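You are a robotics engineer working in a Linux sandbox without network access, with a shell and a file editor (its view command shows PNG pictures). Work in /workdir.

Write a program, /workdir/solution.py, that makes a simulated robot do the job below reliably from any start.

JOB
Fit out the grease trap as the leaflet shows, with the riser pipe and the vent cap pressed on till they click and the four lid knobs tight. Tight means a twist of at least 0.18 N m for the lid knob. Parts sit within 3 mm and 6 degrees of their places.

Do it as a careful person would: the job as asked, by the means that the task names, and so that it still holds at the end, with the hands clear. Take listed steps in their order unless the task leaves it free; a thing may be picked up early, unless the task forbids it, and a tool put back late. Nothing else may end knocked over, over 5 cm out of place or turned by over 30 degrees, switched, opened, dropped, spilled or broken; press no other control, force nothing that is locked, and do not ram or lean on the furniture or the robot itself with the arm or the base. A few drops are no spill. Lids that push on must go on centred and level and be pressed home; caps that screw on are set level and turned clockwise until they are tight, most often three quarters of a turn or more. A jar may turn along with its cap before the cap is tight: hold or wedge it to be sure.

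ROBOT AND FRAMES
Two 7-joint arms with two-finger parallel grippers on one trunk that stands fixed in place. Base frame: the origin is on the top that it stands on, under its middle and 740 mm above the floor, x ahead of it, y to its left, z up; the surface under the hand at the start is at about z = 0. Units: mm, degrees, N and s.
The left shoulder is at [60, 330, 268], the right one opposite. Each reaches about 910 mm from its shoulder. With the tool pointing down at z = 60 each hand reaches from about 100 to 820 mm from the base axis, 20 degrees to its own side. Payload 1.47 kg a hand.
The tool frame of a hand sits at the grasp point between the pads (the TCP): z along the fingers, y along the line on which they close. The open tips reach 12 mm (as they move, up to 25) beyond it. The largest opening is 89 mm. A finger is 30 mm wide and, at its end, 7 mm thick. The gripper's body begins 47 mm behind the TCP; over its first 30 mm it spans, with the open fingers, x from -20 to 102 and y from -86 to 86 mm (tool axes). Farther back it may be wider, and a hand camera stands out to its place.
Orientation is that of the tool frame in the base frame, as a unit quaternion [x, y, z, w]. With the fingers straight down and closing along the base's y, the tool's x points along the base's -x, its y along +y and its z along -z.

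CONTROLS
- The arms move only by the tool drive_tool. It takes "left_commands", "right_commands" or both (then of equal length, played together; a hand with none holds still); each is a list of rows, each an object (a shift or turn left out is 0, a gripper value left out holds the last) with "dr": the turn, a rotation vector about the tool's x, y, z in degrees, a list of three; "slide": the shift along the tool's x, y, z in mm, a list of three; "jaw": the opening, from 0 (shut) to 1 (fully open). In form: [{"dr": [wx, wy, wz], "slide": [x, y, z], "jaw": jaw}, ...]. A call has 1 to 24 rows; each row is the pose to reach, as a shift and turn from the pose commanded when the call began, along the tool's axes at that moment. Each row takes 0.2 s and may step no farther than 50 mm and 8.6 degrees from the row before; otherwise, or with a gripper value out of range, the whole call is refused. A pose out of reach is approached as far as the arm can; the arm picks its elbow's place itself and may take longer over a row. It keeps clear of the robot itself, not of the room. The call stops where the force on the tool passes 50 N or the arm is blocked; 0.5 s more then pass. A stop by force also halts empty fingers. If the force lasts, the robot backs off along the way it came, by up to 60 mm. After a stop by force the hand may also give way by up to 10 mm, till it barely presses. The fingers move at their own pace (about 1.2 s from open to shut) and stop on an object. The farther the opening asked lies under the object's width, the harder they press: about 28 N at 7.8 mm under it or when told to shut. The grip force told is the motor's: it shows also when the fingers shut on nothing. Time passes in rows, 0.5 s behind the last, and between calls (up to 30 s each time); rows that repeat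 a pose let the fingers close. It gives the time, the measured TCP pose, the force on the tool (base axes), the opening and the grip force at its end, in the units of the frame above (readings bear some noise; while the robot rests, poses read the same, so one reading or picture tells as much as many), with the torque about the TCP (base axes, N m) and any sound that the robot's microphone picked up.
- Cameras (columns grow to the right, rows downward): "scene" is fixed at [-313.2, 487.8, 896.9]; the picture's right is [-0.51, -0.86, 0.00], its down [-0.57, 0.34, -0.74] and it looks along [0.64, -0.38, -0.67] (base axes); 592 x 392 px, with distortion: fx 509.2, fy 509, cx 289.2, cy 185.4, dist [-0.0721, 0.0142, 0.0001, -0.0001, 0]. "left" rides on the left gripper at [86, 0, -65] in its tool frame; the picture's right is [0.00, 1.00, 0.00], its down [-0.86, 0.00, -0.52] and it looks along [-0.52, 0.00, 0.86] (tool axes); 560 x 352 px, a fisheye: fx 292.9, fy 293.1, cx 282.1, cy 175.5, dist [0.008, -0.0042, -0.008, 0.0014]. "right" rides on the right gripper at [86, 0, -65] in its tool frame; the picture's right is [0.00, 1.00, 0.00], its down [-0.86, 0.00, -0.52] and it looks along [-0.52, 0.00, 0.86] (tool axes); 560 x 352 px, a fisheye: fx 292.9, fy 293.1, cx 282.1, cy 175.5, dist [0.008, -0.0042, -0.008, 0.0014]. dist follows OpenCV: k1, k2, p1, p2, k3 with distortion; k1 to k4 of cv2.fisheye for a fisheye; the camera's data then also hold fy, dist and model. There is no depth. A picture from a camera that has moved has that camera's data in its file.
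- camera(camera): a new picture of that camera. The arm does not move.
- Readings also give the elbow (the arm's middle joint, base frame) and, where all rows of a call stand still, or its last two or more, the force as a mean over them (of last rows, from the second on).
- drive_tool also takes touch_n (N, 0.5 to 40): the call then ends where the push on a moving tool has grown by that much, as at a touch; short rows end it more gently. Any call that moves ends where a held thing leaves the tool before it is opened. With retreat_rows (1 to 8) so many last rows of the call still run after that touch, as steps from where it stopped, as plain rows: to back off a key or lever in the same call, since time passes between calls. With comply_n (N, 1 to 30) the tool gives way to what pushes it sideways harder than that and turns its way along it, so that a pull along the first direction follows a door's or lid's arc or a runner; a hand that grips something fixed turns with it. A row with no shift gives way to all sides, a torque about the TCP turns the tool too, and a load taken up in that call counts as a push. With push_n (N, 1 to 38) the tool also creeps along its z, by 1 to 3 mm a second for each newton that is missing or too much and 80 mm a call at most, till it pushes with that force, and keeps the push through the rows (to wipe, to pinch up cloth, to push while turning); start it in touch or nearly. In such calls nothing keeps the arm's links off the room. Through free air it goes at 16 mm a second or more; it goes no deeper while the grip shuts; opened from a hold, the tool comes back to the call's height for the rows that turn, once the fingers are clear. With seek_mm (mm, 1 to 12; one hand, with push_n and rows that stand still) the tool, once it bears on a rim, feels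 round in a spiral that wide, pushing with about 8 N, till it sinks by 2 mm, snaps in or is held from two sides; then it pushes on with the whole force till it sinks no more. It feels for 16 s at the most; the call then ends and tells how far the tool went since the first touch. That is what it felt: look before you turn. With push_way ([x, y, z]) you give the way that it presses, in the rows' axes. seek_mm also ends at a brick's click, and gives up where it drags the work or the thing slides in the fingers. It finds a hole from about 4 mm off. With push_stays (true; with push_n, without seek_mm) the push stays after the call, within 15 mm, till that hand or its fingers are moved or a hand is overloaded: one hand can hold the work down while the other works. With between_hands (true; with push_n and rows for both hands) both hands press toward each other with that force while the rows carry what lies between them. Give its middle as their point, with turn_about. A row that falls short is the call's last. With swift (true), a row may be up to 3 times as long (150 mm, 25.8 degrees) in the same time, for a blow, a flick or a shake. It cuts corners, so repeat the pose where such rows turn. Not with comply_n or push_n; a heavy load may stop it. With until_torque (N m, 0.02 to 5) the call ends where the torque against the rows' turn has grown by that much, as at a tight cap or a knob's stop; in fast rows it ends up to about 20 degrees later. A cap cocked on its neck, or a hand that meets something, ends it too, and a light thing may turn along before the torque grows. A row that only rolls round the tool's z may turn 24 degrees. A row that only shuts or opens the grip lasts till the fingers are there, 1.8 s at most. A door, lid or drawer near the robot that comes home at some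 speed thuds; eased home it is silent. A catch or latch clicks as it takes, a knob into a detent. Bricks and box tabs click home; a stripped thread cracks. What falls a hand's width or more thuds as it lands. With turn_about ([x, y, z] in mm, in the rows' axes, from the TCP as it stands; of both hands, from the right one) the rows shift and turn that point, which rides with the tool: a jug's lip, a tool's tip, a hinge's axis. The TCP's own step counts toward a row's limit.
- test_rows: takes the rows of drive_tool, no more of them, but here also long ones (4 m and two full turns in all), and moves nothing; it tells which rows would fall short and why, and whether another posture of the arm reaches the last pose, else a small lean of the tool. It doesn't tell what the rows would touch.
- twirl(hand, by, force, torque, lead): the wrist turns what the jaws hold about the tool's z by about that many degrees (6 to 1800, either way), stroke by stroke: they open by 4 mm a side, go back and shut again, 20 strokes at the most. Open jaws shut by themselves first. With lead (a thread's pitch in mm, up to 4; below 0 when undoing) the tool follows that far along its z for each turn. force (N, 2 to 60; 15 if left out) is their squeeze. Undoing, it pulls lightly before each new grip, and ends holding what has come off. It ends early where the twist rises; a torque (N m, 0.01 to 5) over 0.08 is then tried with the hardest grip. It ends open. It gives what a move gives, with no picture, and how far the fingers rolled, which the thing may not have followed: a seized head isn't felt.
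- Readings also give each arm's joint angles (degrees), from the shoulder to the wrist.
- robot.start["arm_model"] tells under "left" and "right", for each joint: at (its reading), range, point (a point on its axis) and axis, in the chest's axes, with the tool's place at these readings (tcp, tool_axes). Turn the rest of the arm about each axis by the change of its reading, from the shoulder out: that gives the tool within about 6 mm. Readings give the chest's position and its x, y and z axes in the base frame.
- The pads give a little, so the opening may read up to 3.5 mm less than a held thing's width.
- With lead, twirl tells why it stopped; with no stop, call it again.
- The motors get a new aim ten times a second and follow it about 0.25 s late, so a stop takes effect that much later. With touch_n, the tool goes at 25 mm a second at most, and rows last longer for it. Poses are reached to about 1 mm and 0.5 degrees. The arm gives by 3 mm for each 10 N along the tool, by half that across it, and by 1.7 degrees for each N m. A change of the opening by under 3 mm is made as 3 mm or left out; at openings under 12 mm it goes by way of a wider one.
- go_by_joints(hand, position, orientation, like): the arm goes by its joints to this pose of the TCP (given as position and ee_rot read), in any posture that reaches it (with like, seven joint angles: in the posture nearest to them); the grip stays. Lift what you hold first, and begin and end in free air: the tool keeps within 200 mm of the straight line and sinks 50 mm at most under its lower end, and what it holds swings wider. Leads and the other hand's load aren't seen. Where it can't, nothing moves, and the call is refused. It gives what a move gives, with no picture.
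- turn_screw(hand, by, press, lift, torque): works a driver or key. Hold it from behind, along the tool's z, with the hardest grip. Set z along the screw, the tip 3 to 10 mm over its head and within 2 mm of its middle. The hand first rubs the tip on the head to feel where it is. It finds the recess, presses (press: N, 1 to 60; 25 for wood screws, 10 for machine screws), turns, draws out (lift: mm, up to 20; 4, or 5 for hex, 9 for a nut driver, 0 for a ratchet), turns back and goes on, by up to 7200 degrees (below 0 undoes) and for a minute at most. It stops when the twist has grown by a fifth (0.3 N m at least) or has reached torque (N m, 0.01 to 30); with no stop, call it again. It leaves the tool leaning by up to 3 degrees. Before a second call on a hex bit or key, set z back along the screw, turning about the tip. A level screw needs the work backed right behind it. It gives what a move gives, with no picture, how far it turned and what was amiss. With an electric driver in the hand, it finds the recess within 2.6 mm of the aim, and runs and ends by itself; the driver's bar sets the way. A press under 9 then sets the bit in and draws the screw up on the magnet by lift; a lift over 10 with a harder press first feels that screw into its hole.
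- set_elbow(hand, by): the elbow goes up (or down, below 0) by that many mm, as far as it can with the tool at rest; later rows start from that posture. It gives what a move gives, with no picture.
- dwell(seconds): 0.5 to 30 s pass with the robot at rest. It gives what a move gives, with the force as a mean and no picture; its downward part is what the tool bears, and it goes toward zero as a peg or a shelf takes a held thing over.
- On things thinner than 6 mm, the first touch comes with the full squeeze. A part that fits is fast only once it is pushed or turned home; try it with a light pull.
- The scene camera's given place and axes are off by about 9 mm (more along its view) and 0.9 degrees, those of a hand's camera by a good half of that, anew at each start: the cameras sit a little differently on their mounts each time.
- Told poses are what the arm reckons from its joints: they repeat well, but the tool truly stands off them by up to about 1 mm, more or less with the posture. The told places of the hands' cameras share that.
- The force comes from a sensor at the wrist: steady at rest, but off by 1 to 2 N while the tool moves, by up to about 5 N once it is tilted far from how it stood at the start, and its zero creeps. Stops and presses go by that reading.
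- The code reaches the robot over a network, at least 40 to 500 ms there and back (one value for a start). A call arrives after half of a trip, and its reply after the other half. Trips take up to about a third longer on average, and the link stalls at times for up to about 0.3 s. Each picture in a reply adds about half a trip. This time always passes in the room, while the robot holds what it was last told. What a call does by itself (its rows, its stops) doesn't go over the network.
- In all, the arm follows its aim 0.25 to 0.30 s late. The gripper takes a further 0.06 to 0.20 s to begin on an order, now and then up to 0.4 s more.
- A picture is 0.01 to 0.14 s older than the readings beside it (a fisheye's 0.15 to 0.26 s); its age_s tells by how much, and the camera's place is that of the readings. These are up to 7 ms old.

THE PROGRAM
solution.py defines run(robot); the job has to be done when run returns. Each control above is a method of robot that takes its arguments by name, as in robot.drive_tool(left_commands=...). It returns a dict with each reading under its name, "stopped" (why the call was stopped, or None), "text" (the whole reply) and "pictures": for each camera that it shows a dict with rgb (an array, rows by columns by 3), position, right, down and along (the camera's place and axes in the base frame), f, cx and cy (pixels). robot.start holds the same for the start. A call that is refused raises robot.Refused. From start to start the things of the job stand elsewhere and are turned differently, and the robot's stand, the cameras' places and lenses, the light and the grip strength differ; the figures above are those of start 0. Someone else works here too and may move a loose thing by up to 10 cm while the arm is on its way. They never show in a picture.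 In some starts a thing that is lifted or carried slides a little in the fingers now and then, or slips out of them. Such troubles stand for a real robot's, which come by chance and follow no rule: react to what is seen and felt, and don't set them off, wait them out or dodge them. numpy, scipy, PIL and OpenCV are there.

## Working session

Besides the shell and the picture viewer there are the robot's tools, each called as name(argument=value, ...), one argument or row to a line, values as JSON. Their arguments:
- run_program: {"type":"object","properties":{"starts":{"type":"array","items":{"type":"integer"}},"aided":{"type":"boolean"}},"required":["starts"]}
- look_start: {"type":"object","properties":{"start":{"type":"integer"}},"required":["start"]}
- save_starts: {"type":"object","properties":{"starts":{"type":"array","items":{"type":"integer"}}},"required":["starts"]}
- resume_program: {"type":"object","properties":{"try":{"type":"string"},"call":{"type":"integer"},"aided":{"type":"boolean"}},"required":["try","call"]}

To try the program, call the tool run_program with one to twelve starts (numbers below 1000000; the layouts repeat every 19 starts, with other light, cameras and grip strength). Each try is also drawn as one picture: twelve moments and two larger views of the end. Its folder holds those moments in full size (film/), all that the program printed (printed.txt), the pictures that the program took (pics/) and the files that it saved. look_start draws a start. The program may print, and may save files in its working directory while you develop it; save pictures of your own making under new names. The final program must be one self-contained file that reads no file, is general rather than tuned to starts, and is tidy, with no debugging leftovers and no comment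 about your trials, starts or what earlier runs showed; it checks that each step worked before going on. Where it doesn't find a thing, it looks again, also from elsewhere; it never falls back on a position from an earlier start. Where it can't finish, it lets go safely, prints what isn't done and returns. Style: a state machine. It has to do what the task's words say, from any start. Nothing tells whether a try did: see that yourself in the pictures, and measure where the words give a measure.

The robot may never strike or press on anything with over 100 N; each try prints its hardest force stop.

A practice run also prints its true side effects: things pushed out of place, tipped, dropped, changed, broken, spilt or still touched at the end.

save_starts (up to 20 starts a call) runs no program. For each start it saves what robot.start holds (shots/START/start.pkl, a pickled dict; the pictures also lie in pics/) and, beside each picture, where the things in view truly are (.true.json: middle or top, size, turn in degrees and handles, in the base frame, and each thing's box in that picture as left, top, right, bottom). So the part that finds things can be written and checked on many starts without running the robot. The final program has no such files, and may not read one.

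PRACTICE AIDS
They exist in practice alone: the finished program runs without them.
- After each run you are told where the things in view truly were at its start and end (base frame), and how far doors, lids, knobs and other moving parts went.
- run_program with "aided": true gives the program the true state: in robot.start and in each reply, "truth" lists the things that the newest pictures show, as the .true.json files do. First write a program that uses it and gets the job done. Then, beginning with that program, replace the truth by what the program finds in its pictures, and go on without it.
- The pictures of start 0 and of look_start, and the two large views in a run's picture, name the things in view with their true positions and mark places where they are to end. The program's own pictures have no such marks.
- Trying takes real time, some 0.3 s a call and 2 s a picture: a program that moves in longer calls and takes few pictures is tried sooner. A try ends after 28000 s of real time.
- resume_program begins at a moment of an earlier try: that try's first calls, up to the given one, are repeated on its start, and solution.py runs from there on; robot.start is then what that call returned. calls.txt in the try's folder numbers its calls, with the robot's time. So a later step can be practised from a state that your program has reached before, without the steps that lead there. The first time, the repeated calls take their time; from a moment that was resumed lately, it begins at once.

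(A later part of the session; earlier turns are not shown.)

View /workdir/m0.png

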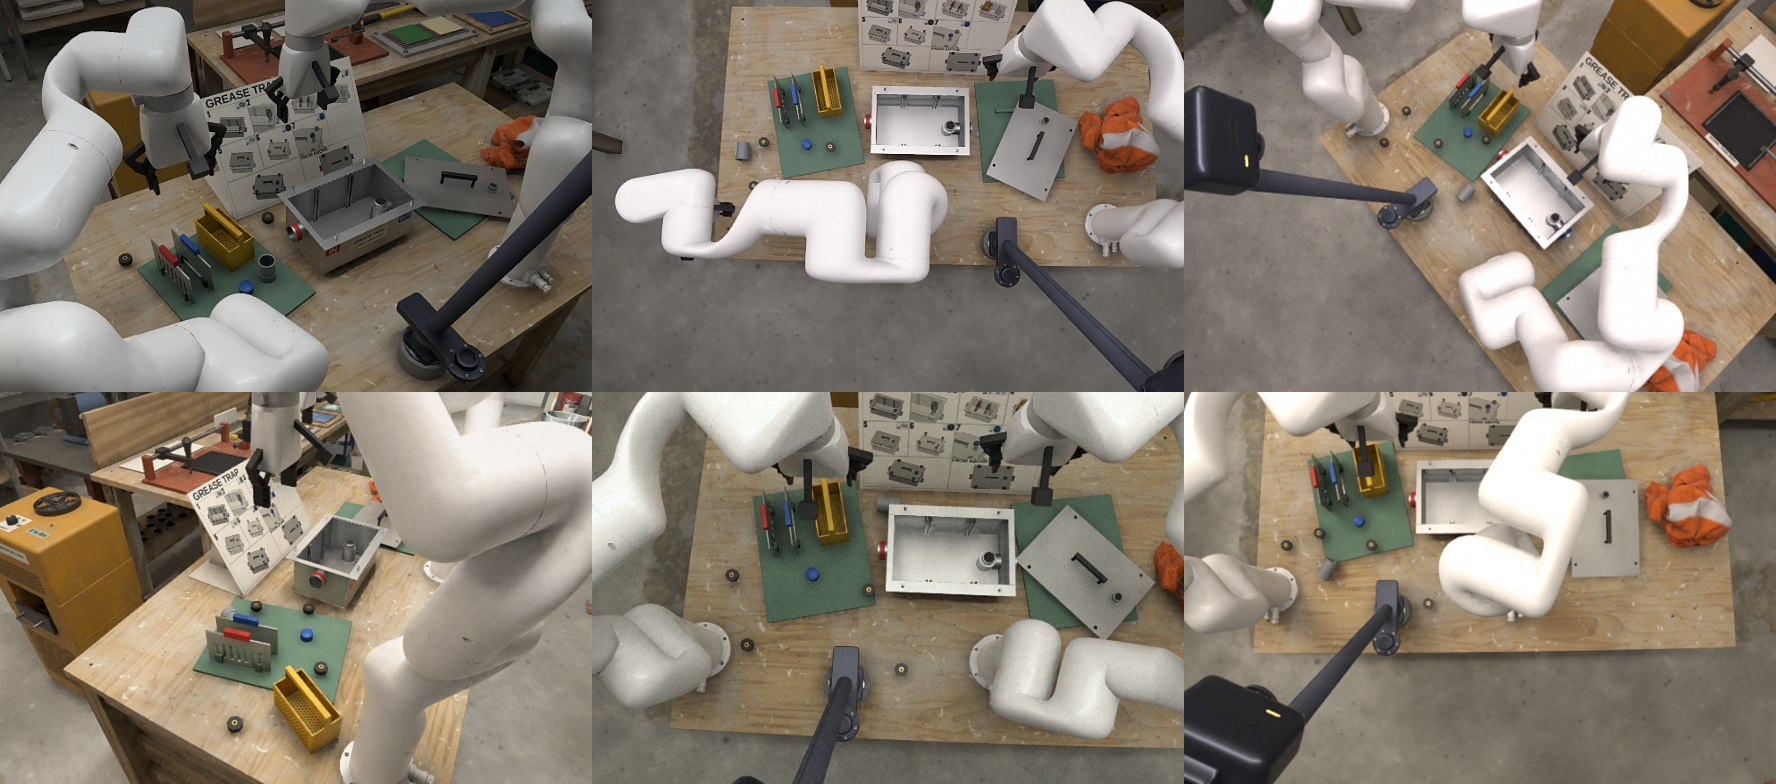

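View /workdir/m6.png

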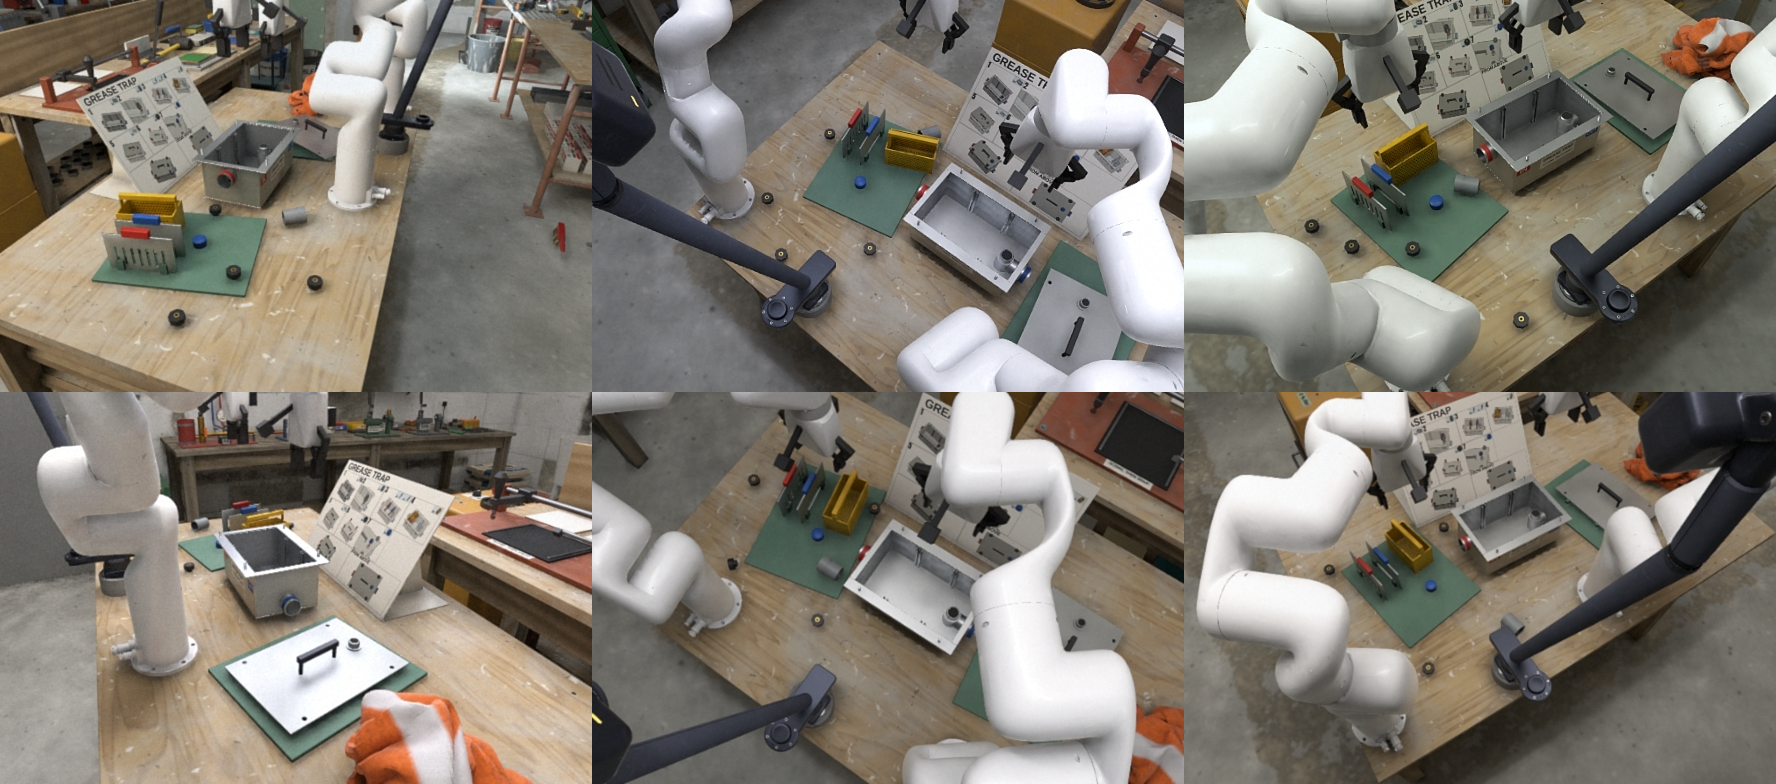

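View /workdir/m12.png

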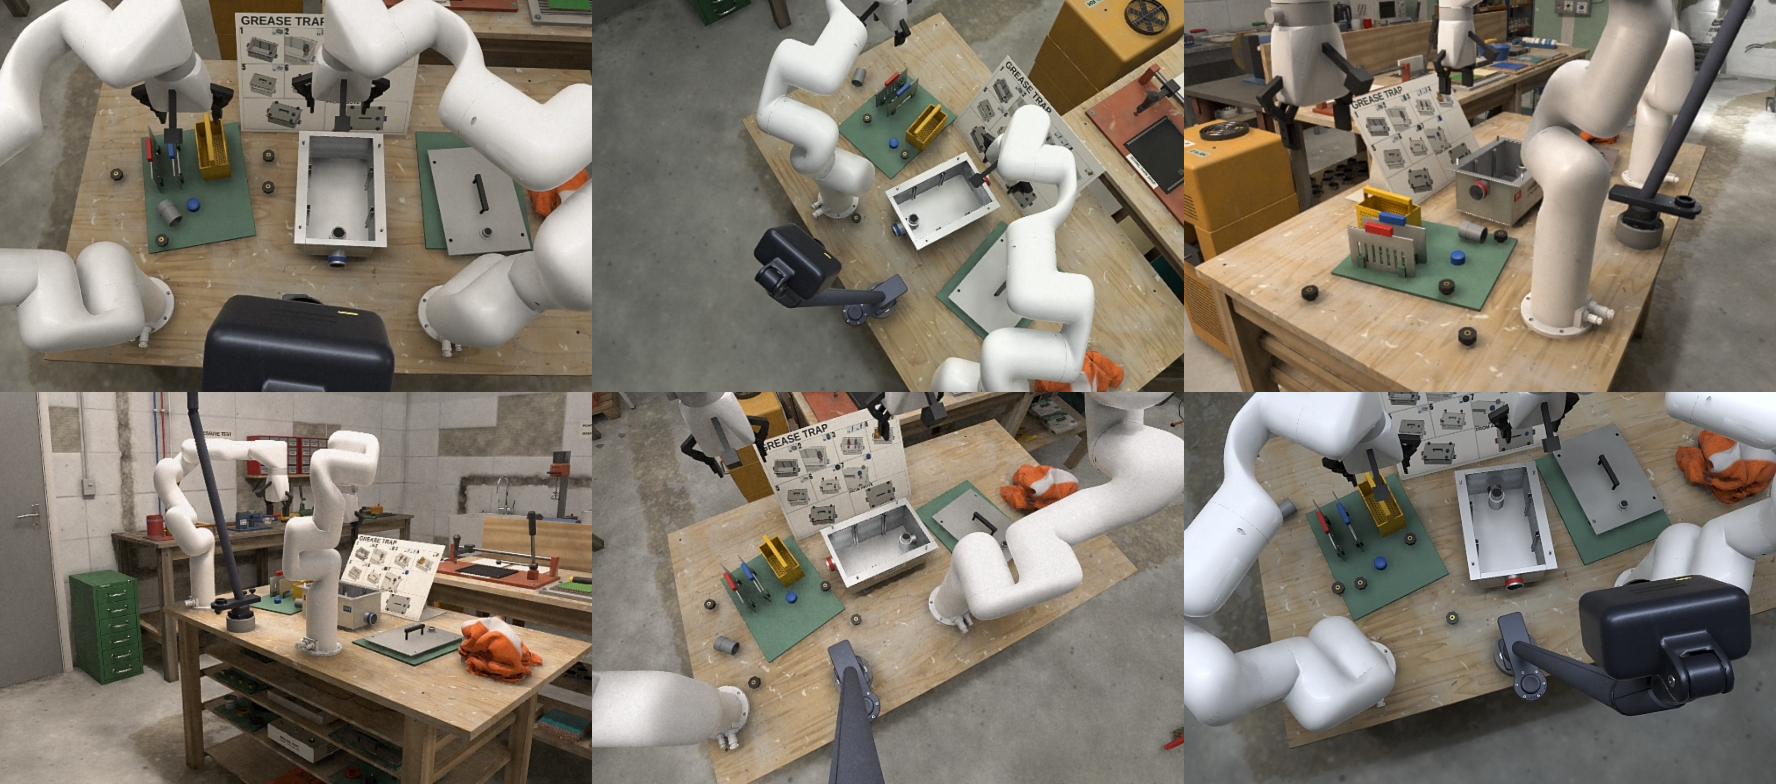

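look_start(
  start=12,
)

```text
time_s: 0.0
left_position: [337.8, 198.0, 350.9]
left_ee_rot: [0.001, 1.0, 0.0, 0.0]
left_ft_force: [0.0, 0.0, 0.0]
left_moment: [0.0, 0.0, 0.0]
left_opening: 88.8
left_grasp_force: 0.1
left_joint angles: [68.4, -39.6, -28.7, 125.8, -17.8, 90.1, -134.5]
left_elbow: [27.9, 479.9, 522.9]
right_position: [385.3, -70.1, 321.0]
right_ee_rot: [0.0, 1.0, 0.0, 0.0]
right_ft_force: [0.0, 0.0, 0.0]
right_moment: [0.0, 0.0, 0.0]
right_opening: 88.8
right_grasp_force: 0.0
right_joint angles: [37.5, -12.2, 1.0, 114.6, 0.2, 77.6, -141.5]
right_elbow: [50.8, -335.9, 565.9]
chest position: [0.0, -0.1, 268.0]
chest axes: [[1.0, -0.0004, 0.0], [0.0004, 1.0, 0.0], [0.0, 0.0, 1.0]]
pictures: runs/002_start12/pics/000_scene.png, runs/002_start12/pics/000_right.png, runs/002_start12/pics/000_left.png
```

```bash
cd /workdir; python3 -c "
import cv2,numpy as np
a=[cv2.imread(f'runs/002_start12/pics/000_{c}.png') for c in ['scene','right','left']]
a=[cv2.resize(i,(888,588 if k==0 else 558)) for k,i in enumerate(a)]
cv2.imwrite('v.png',np.vstack([np.hstack([a[0],a[0]*0]),np.hstack(a[1:])]))
"; ls -R runs
```

```text
runs:
002_start12

runs/002_start12:
pics

runs/002_start12/pics:
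000_left.json
000_left.png
000_right.json
000_right.png
000_scene.json
000_scene.png
```

View /workdir/v.png

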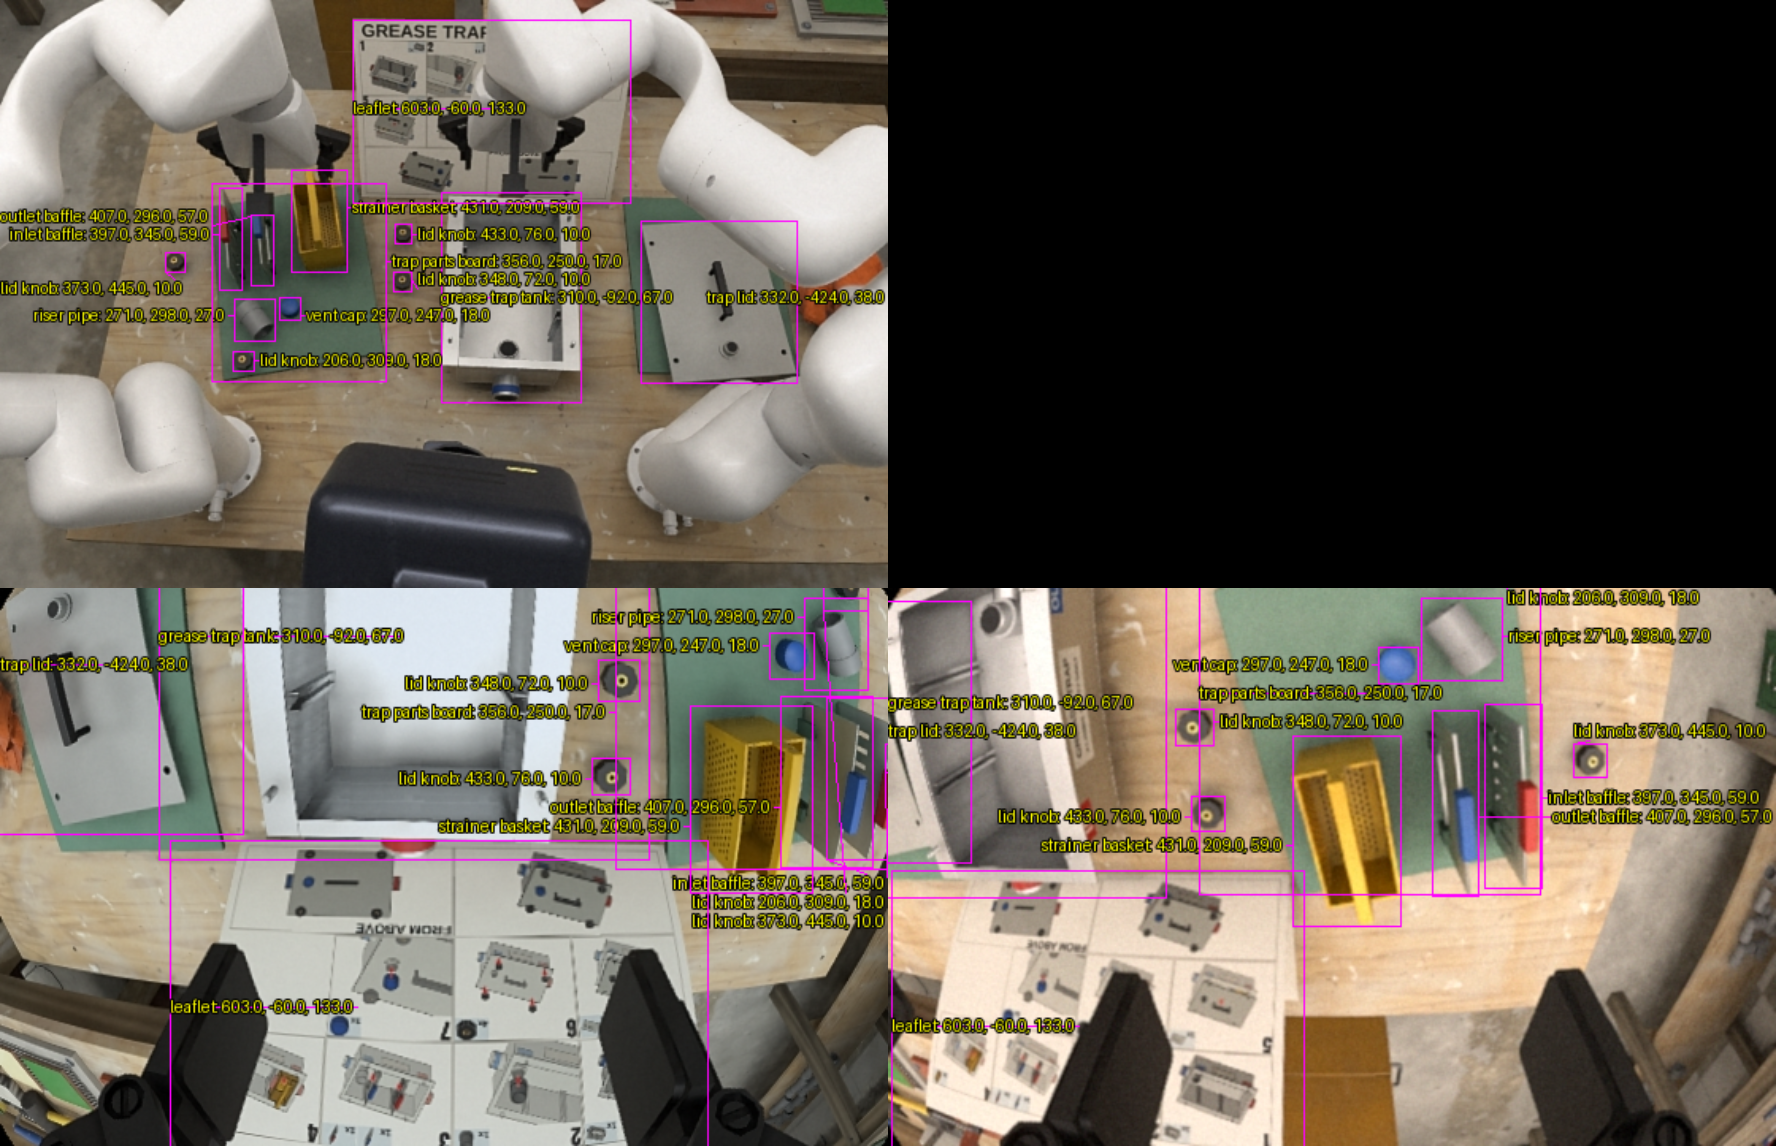

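```bash
cd /workdir; cat > base0.py <<'E'
import numpy as np, cv2, pickle, time
from scipy.spatial.transform import Rotation as Rot
def down(yaw=0, pitch=0):
    # yaw about base z, pitch: fingers lean forward
    return (Rot.from_euler('z',yaw,degrees=True)*Rot.from_euler('y',-pitch,degrees=True)*Rot.from_quat([0,1,0,0])).as_matrix()
CAM=np.array([86,0,-65.])
class Bot:
    def __init__(s,robot):
        s.r=robot; s.last=robot.start; s.n=0
    def pose(s,h):
        return np.array(s.last[h+'_position'],float), Rot.from_quat(s.last[h+'_ee_rot']).as_matrix()
    def move(s,h,p,R=None,jaw=None,step=40,**kw):
        p=np.array(p,float)
        for it in range(6):
            p0,R0=s.pose(h)
            if R is None: R=R0
            d=R0.T@(p-p0); w=Rot.from_matrix(R0.T@R).as_rotvec(degrees=True)
            n=int(max(1,np.ceil(np.linalg.norm(d)/step),np.ceil(np.linalg.norm(w)/8)))
            rows=[{'slide':list(d*k/n),'dr':list(w*k/n)} for k in range(1,min(n,24)+1)]
            if jaw is not None:
                for r in rows: r['jaw']=jaw
            s.last=s.r.drive_tool(**{h+'_commands':rows},**kw)
            if s.last['stopped']: print('STOP',s.last['stopped'])
            if n<=24 or s.last['stopped']: break
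        return s.last
    def snap(s,h,name):
        r=s.r.camera(camera=h); pic=r['pictures'][h]
        pickle.dump((pic,{k:v for k,v in r.items() if k!='pictures'}),open(name+'.pkl','wb'))
        cv2.imwrite(name+'.png',pic['rgb'][::-1,::-1,::-1])
        return pic
    def campose(s,h,c,R):
        return s.move(h,np.array(c)-R@CAM,R)
E
cat base0.py > solution.py; cat >> solution.py <<'E'
def run(robot):
    b=Bot(robot)
    t=time.time()
    r=b.move('left',[330,380,330])
    print(time.time()-t, r['text']); print(r.keys(), r['pictures'].keys())
    R=down(0,25)
    k=0
    for z,x in [(330,440),(260,410)]:
        for y in [70,-20,-110,-200]:
            b.campose('right',[x,y,z],R); t=time.time(); b.snap('right',f'lf{k}'); k+=1; print(time.time()-t,b.last['right_position'])
    b.campose('right',[320,-60,400],down(0,15)); b.snap('right','lfall')
    b.campose('right',[330,-60,330],down(0,-31)); b.snap('right','tank0')
    b.campose('right',[250,-60,280],down(0,0)); b.snap('right','tank1')
    b.campose('right',[335,-130,260],down(0,-31)); b.snap('right','tank2')
    b.campose('right',[335,-190,300],down(90,0)); b.snap('right','tank3')
    b.campose('right',[320,-390,260],down(0,-31)); b.snap('right','lid0')
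    b.campose('left',[400,320,250],down(0,-31)); b.snap('left','board0')
    b.campose('left',[360,480,220],down(-78,10)); b.snap('left','board1')
    b.campose('left',[230,200,200],down(0,0)); b.snap('left','board2')
    b.campose('left',[430,210,250],down(0,-31)); b.snap('left','board3')
E
```

```text
(no output)
```

run_program(
  starts=[0],
  aided=true,
)

```text
start 0: the program ran to its end; ended at 37 s after 37 calls; force stops 0; side effects: none; picture: runs/003_start0/film.png
truly, at the start (base frame, mm): grease trap tank middle [335.0, -60.0, 67.0], turned -90.0 degrees; inlet baffle middle [396.0, 345.0, 59.0], turned -78.0 degrees; outlet baffle middle [407.0, 296.0, 57.0], turned -78.0 degrees; strainer basket middle [430.0, 209.0, 59.0], turned -78.0 degrees; trap lid middle [319.0, -395.0, 38.0], turned -131.0 degrees; riser pipe middle [317.0, 165.0, 34.0], turned -78.0 degrees; lid knob middle [512.0, 418.0, 10.0], turned 38.0 degrees; lid knob middle [236.0, 443.0, 10.0], turned -21.0 degrees; lid knob middle [199.0, 313.0, 18.0], turned -61.0 degrees; lid knob middle [467.0, 81.0, 10.0], turned 60.0 degrees; vent cap middle [305.0, 222.0, 18.0], turned 53.0 degrees; leaflet middle [603.0, -60.0, 133.0], turned -90.0 degrees; trap parts board middle [355.0, 250.0, 17.0], turned -78.0 degrees
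truly, at the end (base frame, mm): grease trap tank middle [335.0, -60.0, 67.0], turned -90.0 degrees; inlet baffle middle [396.0, 345.0, 59.0], turned -78.0 degrees; outlet baffle middle [407.0, 296.0, 57.0], turned -78.0 degrees; strainer basket middle [430.0, 209.0, 59.0], turned -78.0 degrees; trap lid middle [319.0, -395.0, 38.0], turned -131.0 degrees; riser pipe middle [317.0, 165.0, 34.0], turned -78.0 degrees; lid knob middle [512.0, 418.0, 10.0], turned 38.0 degrees; lid knob middle [236.0, 443.0, 10.0], turned -21.0 degrees; lid knob middle [199.0, 313.0, 18.0], turned -61.0 degrees; lid knob middle [467.0, 81.0, 10.0], turned 60.0 degrees; vent cap middle [305.0, 222.0, 18.0], turned 53.0 degrees; trap lid board middle [358.0, -370.0, 9.0], turned -83.0 degrees; trap parts board middle [355.0, 250.0, 17.0], turned -78.0 degrees; orange work t-shirt middle [312.0, -668.0, 44.0], its own corners (two of the hem, then the upper outer ends) [[320.0, -762.0, 3.0], [294.0, -658.0, 2.0], [441.0, -749.0, 12.0], [253.0, -737.0, 1.0]], the middle of its top edge [344.0, -558.0, 5.0], 12% lying open; leaflet middle [603.0, -60.0, 133.0], turned -90.0 degrees
truly, parts that move: tile snapper lever turns from 0 (shut) to 55 (open) degrees: -0 at the start, -0 to -0 on the way, -0 at the end
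0.7577893733978271 time_s: 1.0
left_position: [329.2, 380.3, 330.3]
left_ee_rot: [-0.001, 1.0, -0.004, 0.002]
left_ft_force: [-0.1, 0.0, 0.0]
left_moment: [0.0, 0.0, 0.0]
left_opening: 88.9
left_grasp_force: 0.0
left_joint angles: [62.2, -63.8, -38.6, 131.3, -34.9, 103.2, -146.5]
left_elbow: [-24.8, 562.0, 434.1]
right_position: [462.7, -7.3, 298.0]
right_ee_rot: [0.0, 1.0, 0.0, 0.0]
right_ft_force: [0.1, -0.1, -0.1]
right_moment: [0.02, 0.01, 0.0]
right_opening: 88.9
right_grasp_force: 0.0
right_joint angles: [25.9, 7.4, 13.8, 96.7, -1.8, 76.0, -140.0]
right_elbow: [133.9, -280.0, 552.1]
left joints allow a turn about the tool's z of: [80.0, -360.0]
chest position: [0.0, 0.0, 268.0]
chest axes: [[1.0, 0.0, 0.0], [0.0, 1.0, 0.0], [0.0, 0.0, 1.0]]
dict_keys(['stopped', 'text', 'time_s', 'left_position', 'left_ee_rot', 'left_ft_force', 'left_moment', 'left_opening', 'left_grasp_force', 'left_joint angles', 'left_elbow', 'right_position', 'right_ee_rot', 'right_ft_force', 'right_moment', 'right_opening', 'right_grasp_force', 'right_joint angles', 'right_elbow', "left joints allow a turn about the tool's z of", 'chest position', 'chest axes', 'truth', 'pictures']) dict_keys([])
0.7894880771636963 [545.7, 70.2, 306.8]
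0.6294875144958496 [544.8, -19.7, 307.1]
0.7733204364776611 [545.5, -110.3, 307.9]
0.6630380153656006 [545.7, -200.1, 307.2]
0.6504337787628174 [515.1, 69.4, 237.8]
0.8206353187561035 [514.8, -20.2, 236.5]
0.6307079792022705 [514.9, -108.9, 237.4]
0.6032042503356934 [515.4, -200.7, 238.4]
```

```bash
cd /workdir; ls runs/003_start0; cat runs/003_start0/calls.txt | head -8; cat > mont.py <<'E'
import sys,cv2,numpy as np
# mont.py cols scale files...
c=int(sys.argv[1]); sc=float(sys.argv[2]); fs=sys.argv[3:]
a=[cv2.imread(f) for f in fs]
h,w=a[0].shape[:2]
a=[cv2.resize(i,(int(w*sc),int(h*sc)),interpolation=cv2.INTER_CUBIC if sc>1 else cv2.INTER_AREA) for i in a]
for i,f in zip(a,fs): cv2.putText(i,f.split('/')[-1][:-4],(4,14),0,0.5,(255,0,255),1)
while len(a)%c: a.append(a[0]*0)
cv2.imwrite('/workdir/v.png',np.vstack([np.hstack(a[k:k+c]) for k in range(0,len(a),c)]))
E
cd runs/003_start0; python3 ../../mont.py 2 1.6 lf0.png lf1.png lf2.png lf3.png
```

```text
board0.pkl
board0.png
board1.pkl
board1.png
board2.pkl
board2.png
board3.pkl
board3.png
calls.txt
film
film.png
lf0.pkl
lf0.png
lf1.pkl
lf1.png
lf2.pkl
lf2.png
lf3.pkl
lf3.png
lf4.pkl
lf4.png
lf5.pkl
lf5.png
lf6.pkl
lf6.png
lf7.pkl
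lf7.png
lfall.pkl
lfall.png
lid0.pkl
lid0.png
pics
printed.txt
solution.py
tank0.pkl
tank0.png
tank1.pkl
tank1.png
tank2.pkl
tank2.png
tank3.pkl
tank3.png
1 1.0 s drive_tool
2 2.5 s drive_tool
3 2.6 s camera
4 3.9 s drive_tool
5 4.0 s camera
6 5.2 s drive_tool
7 5.3 s camera
8 6.6 s drive_tool
```

View /workdir/v.png

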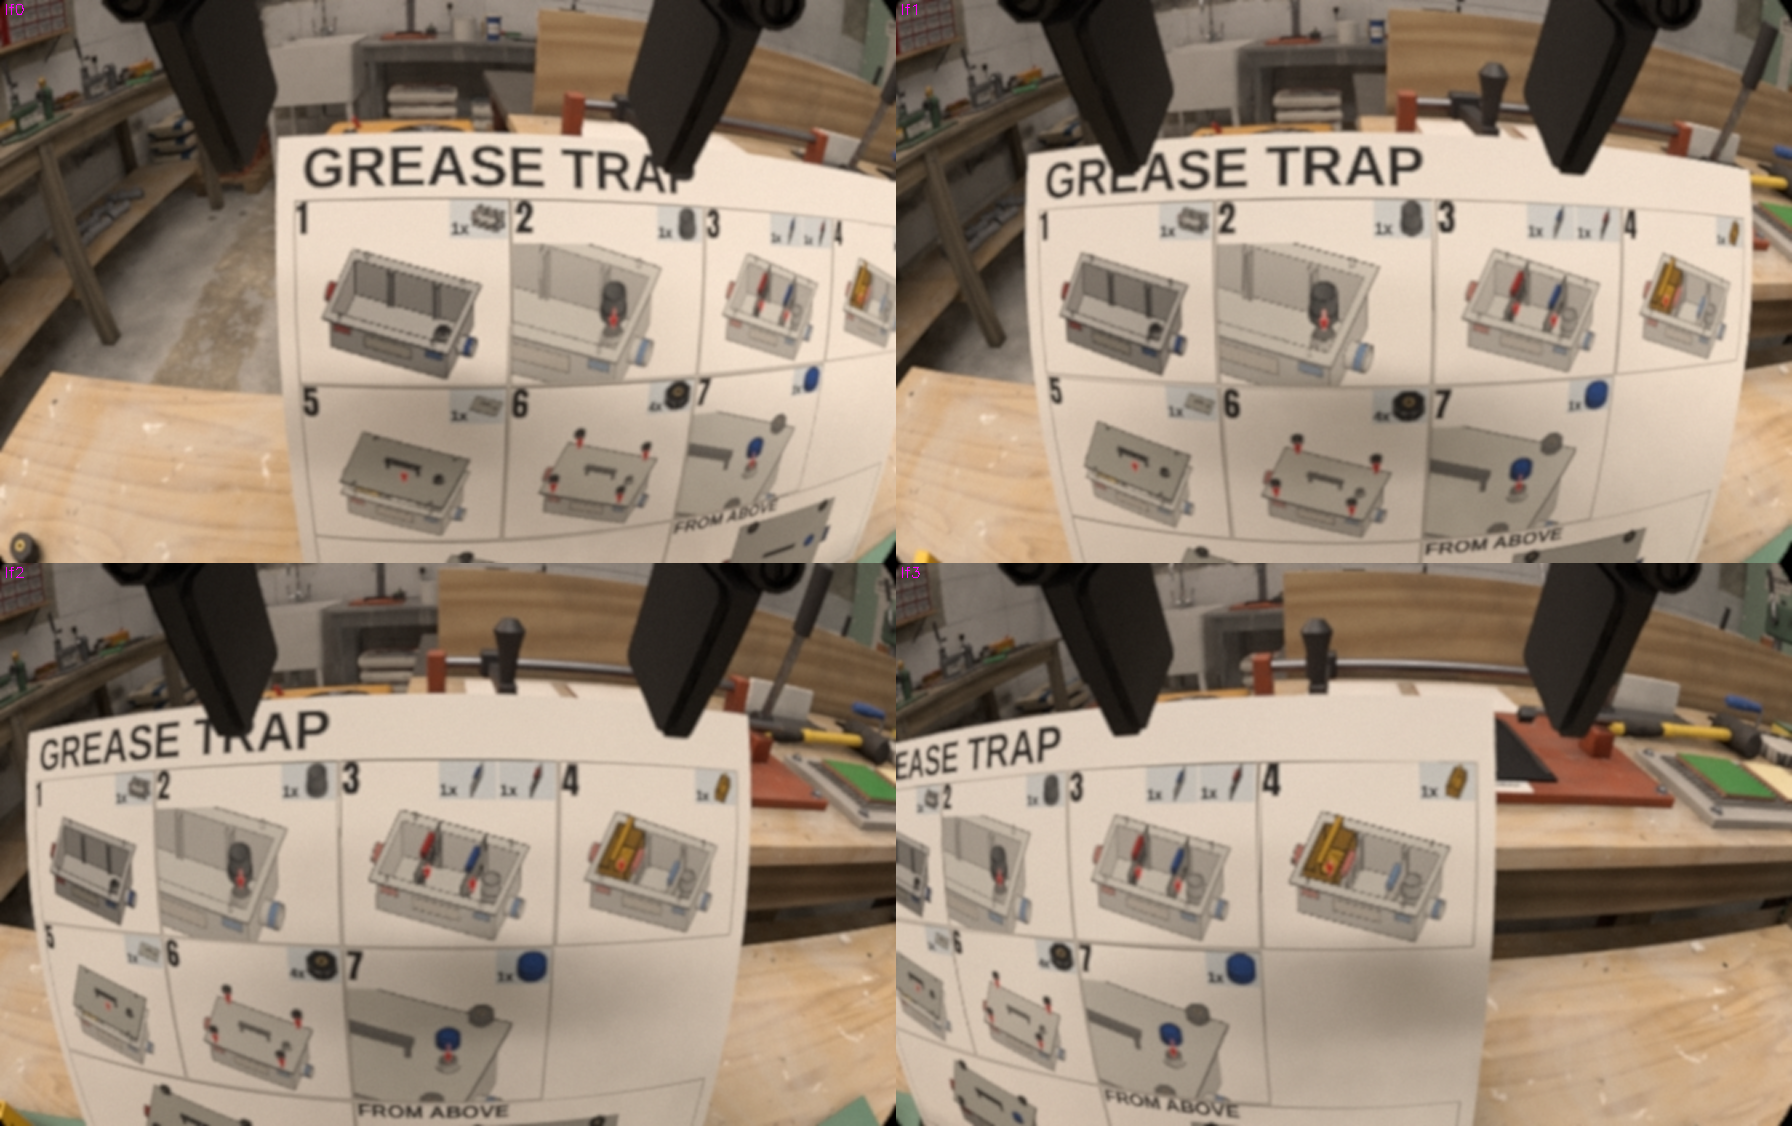

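```bash
cd /workdir/runs/003_start0; python3 ../../mont.py 2 1.6 lf5.png lf6.png tank0.png tank2.png tank1.png tank3.png; cp ../../v.png ../../v2.png; python3 ../../mont.py 2 1.6 lid0.png board0.png board1.png board2.png board3.png lfall.png
```

```text
(no output)
```

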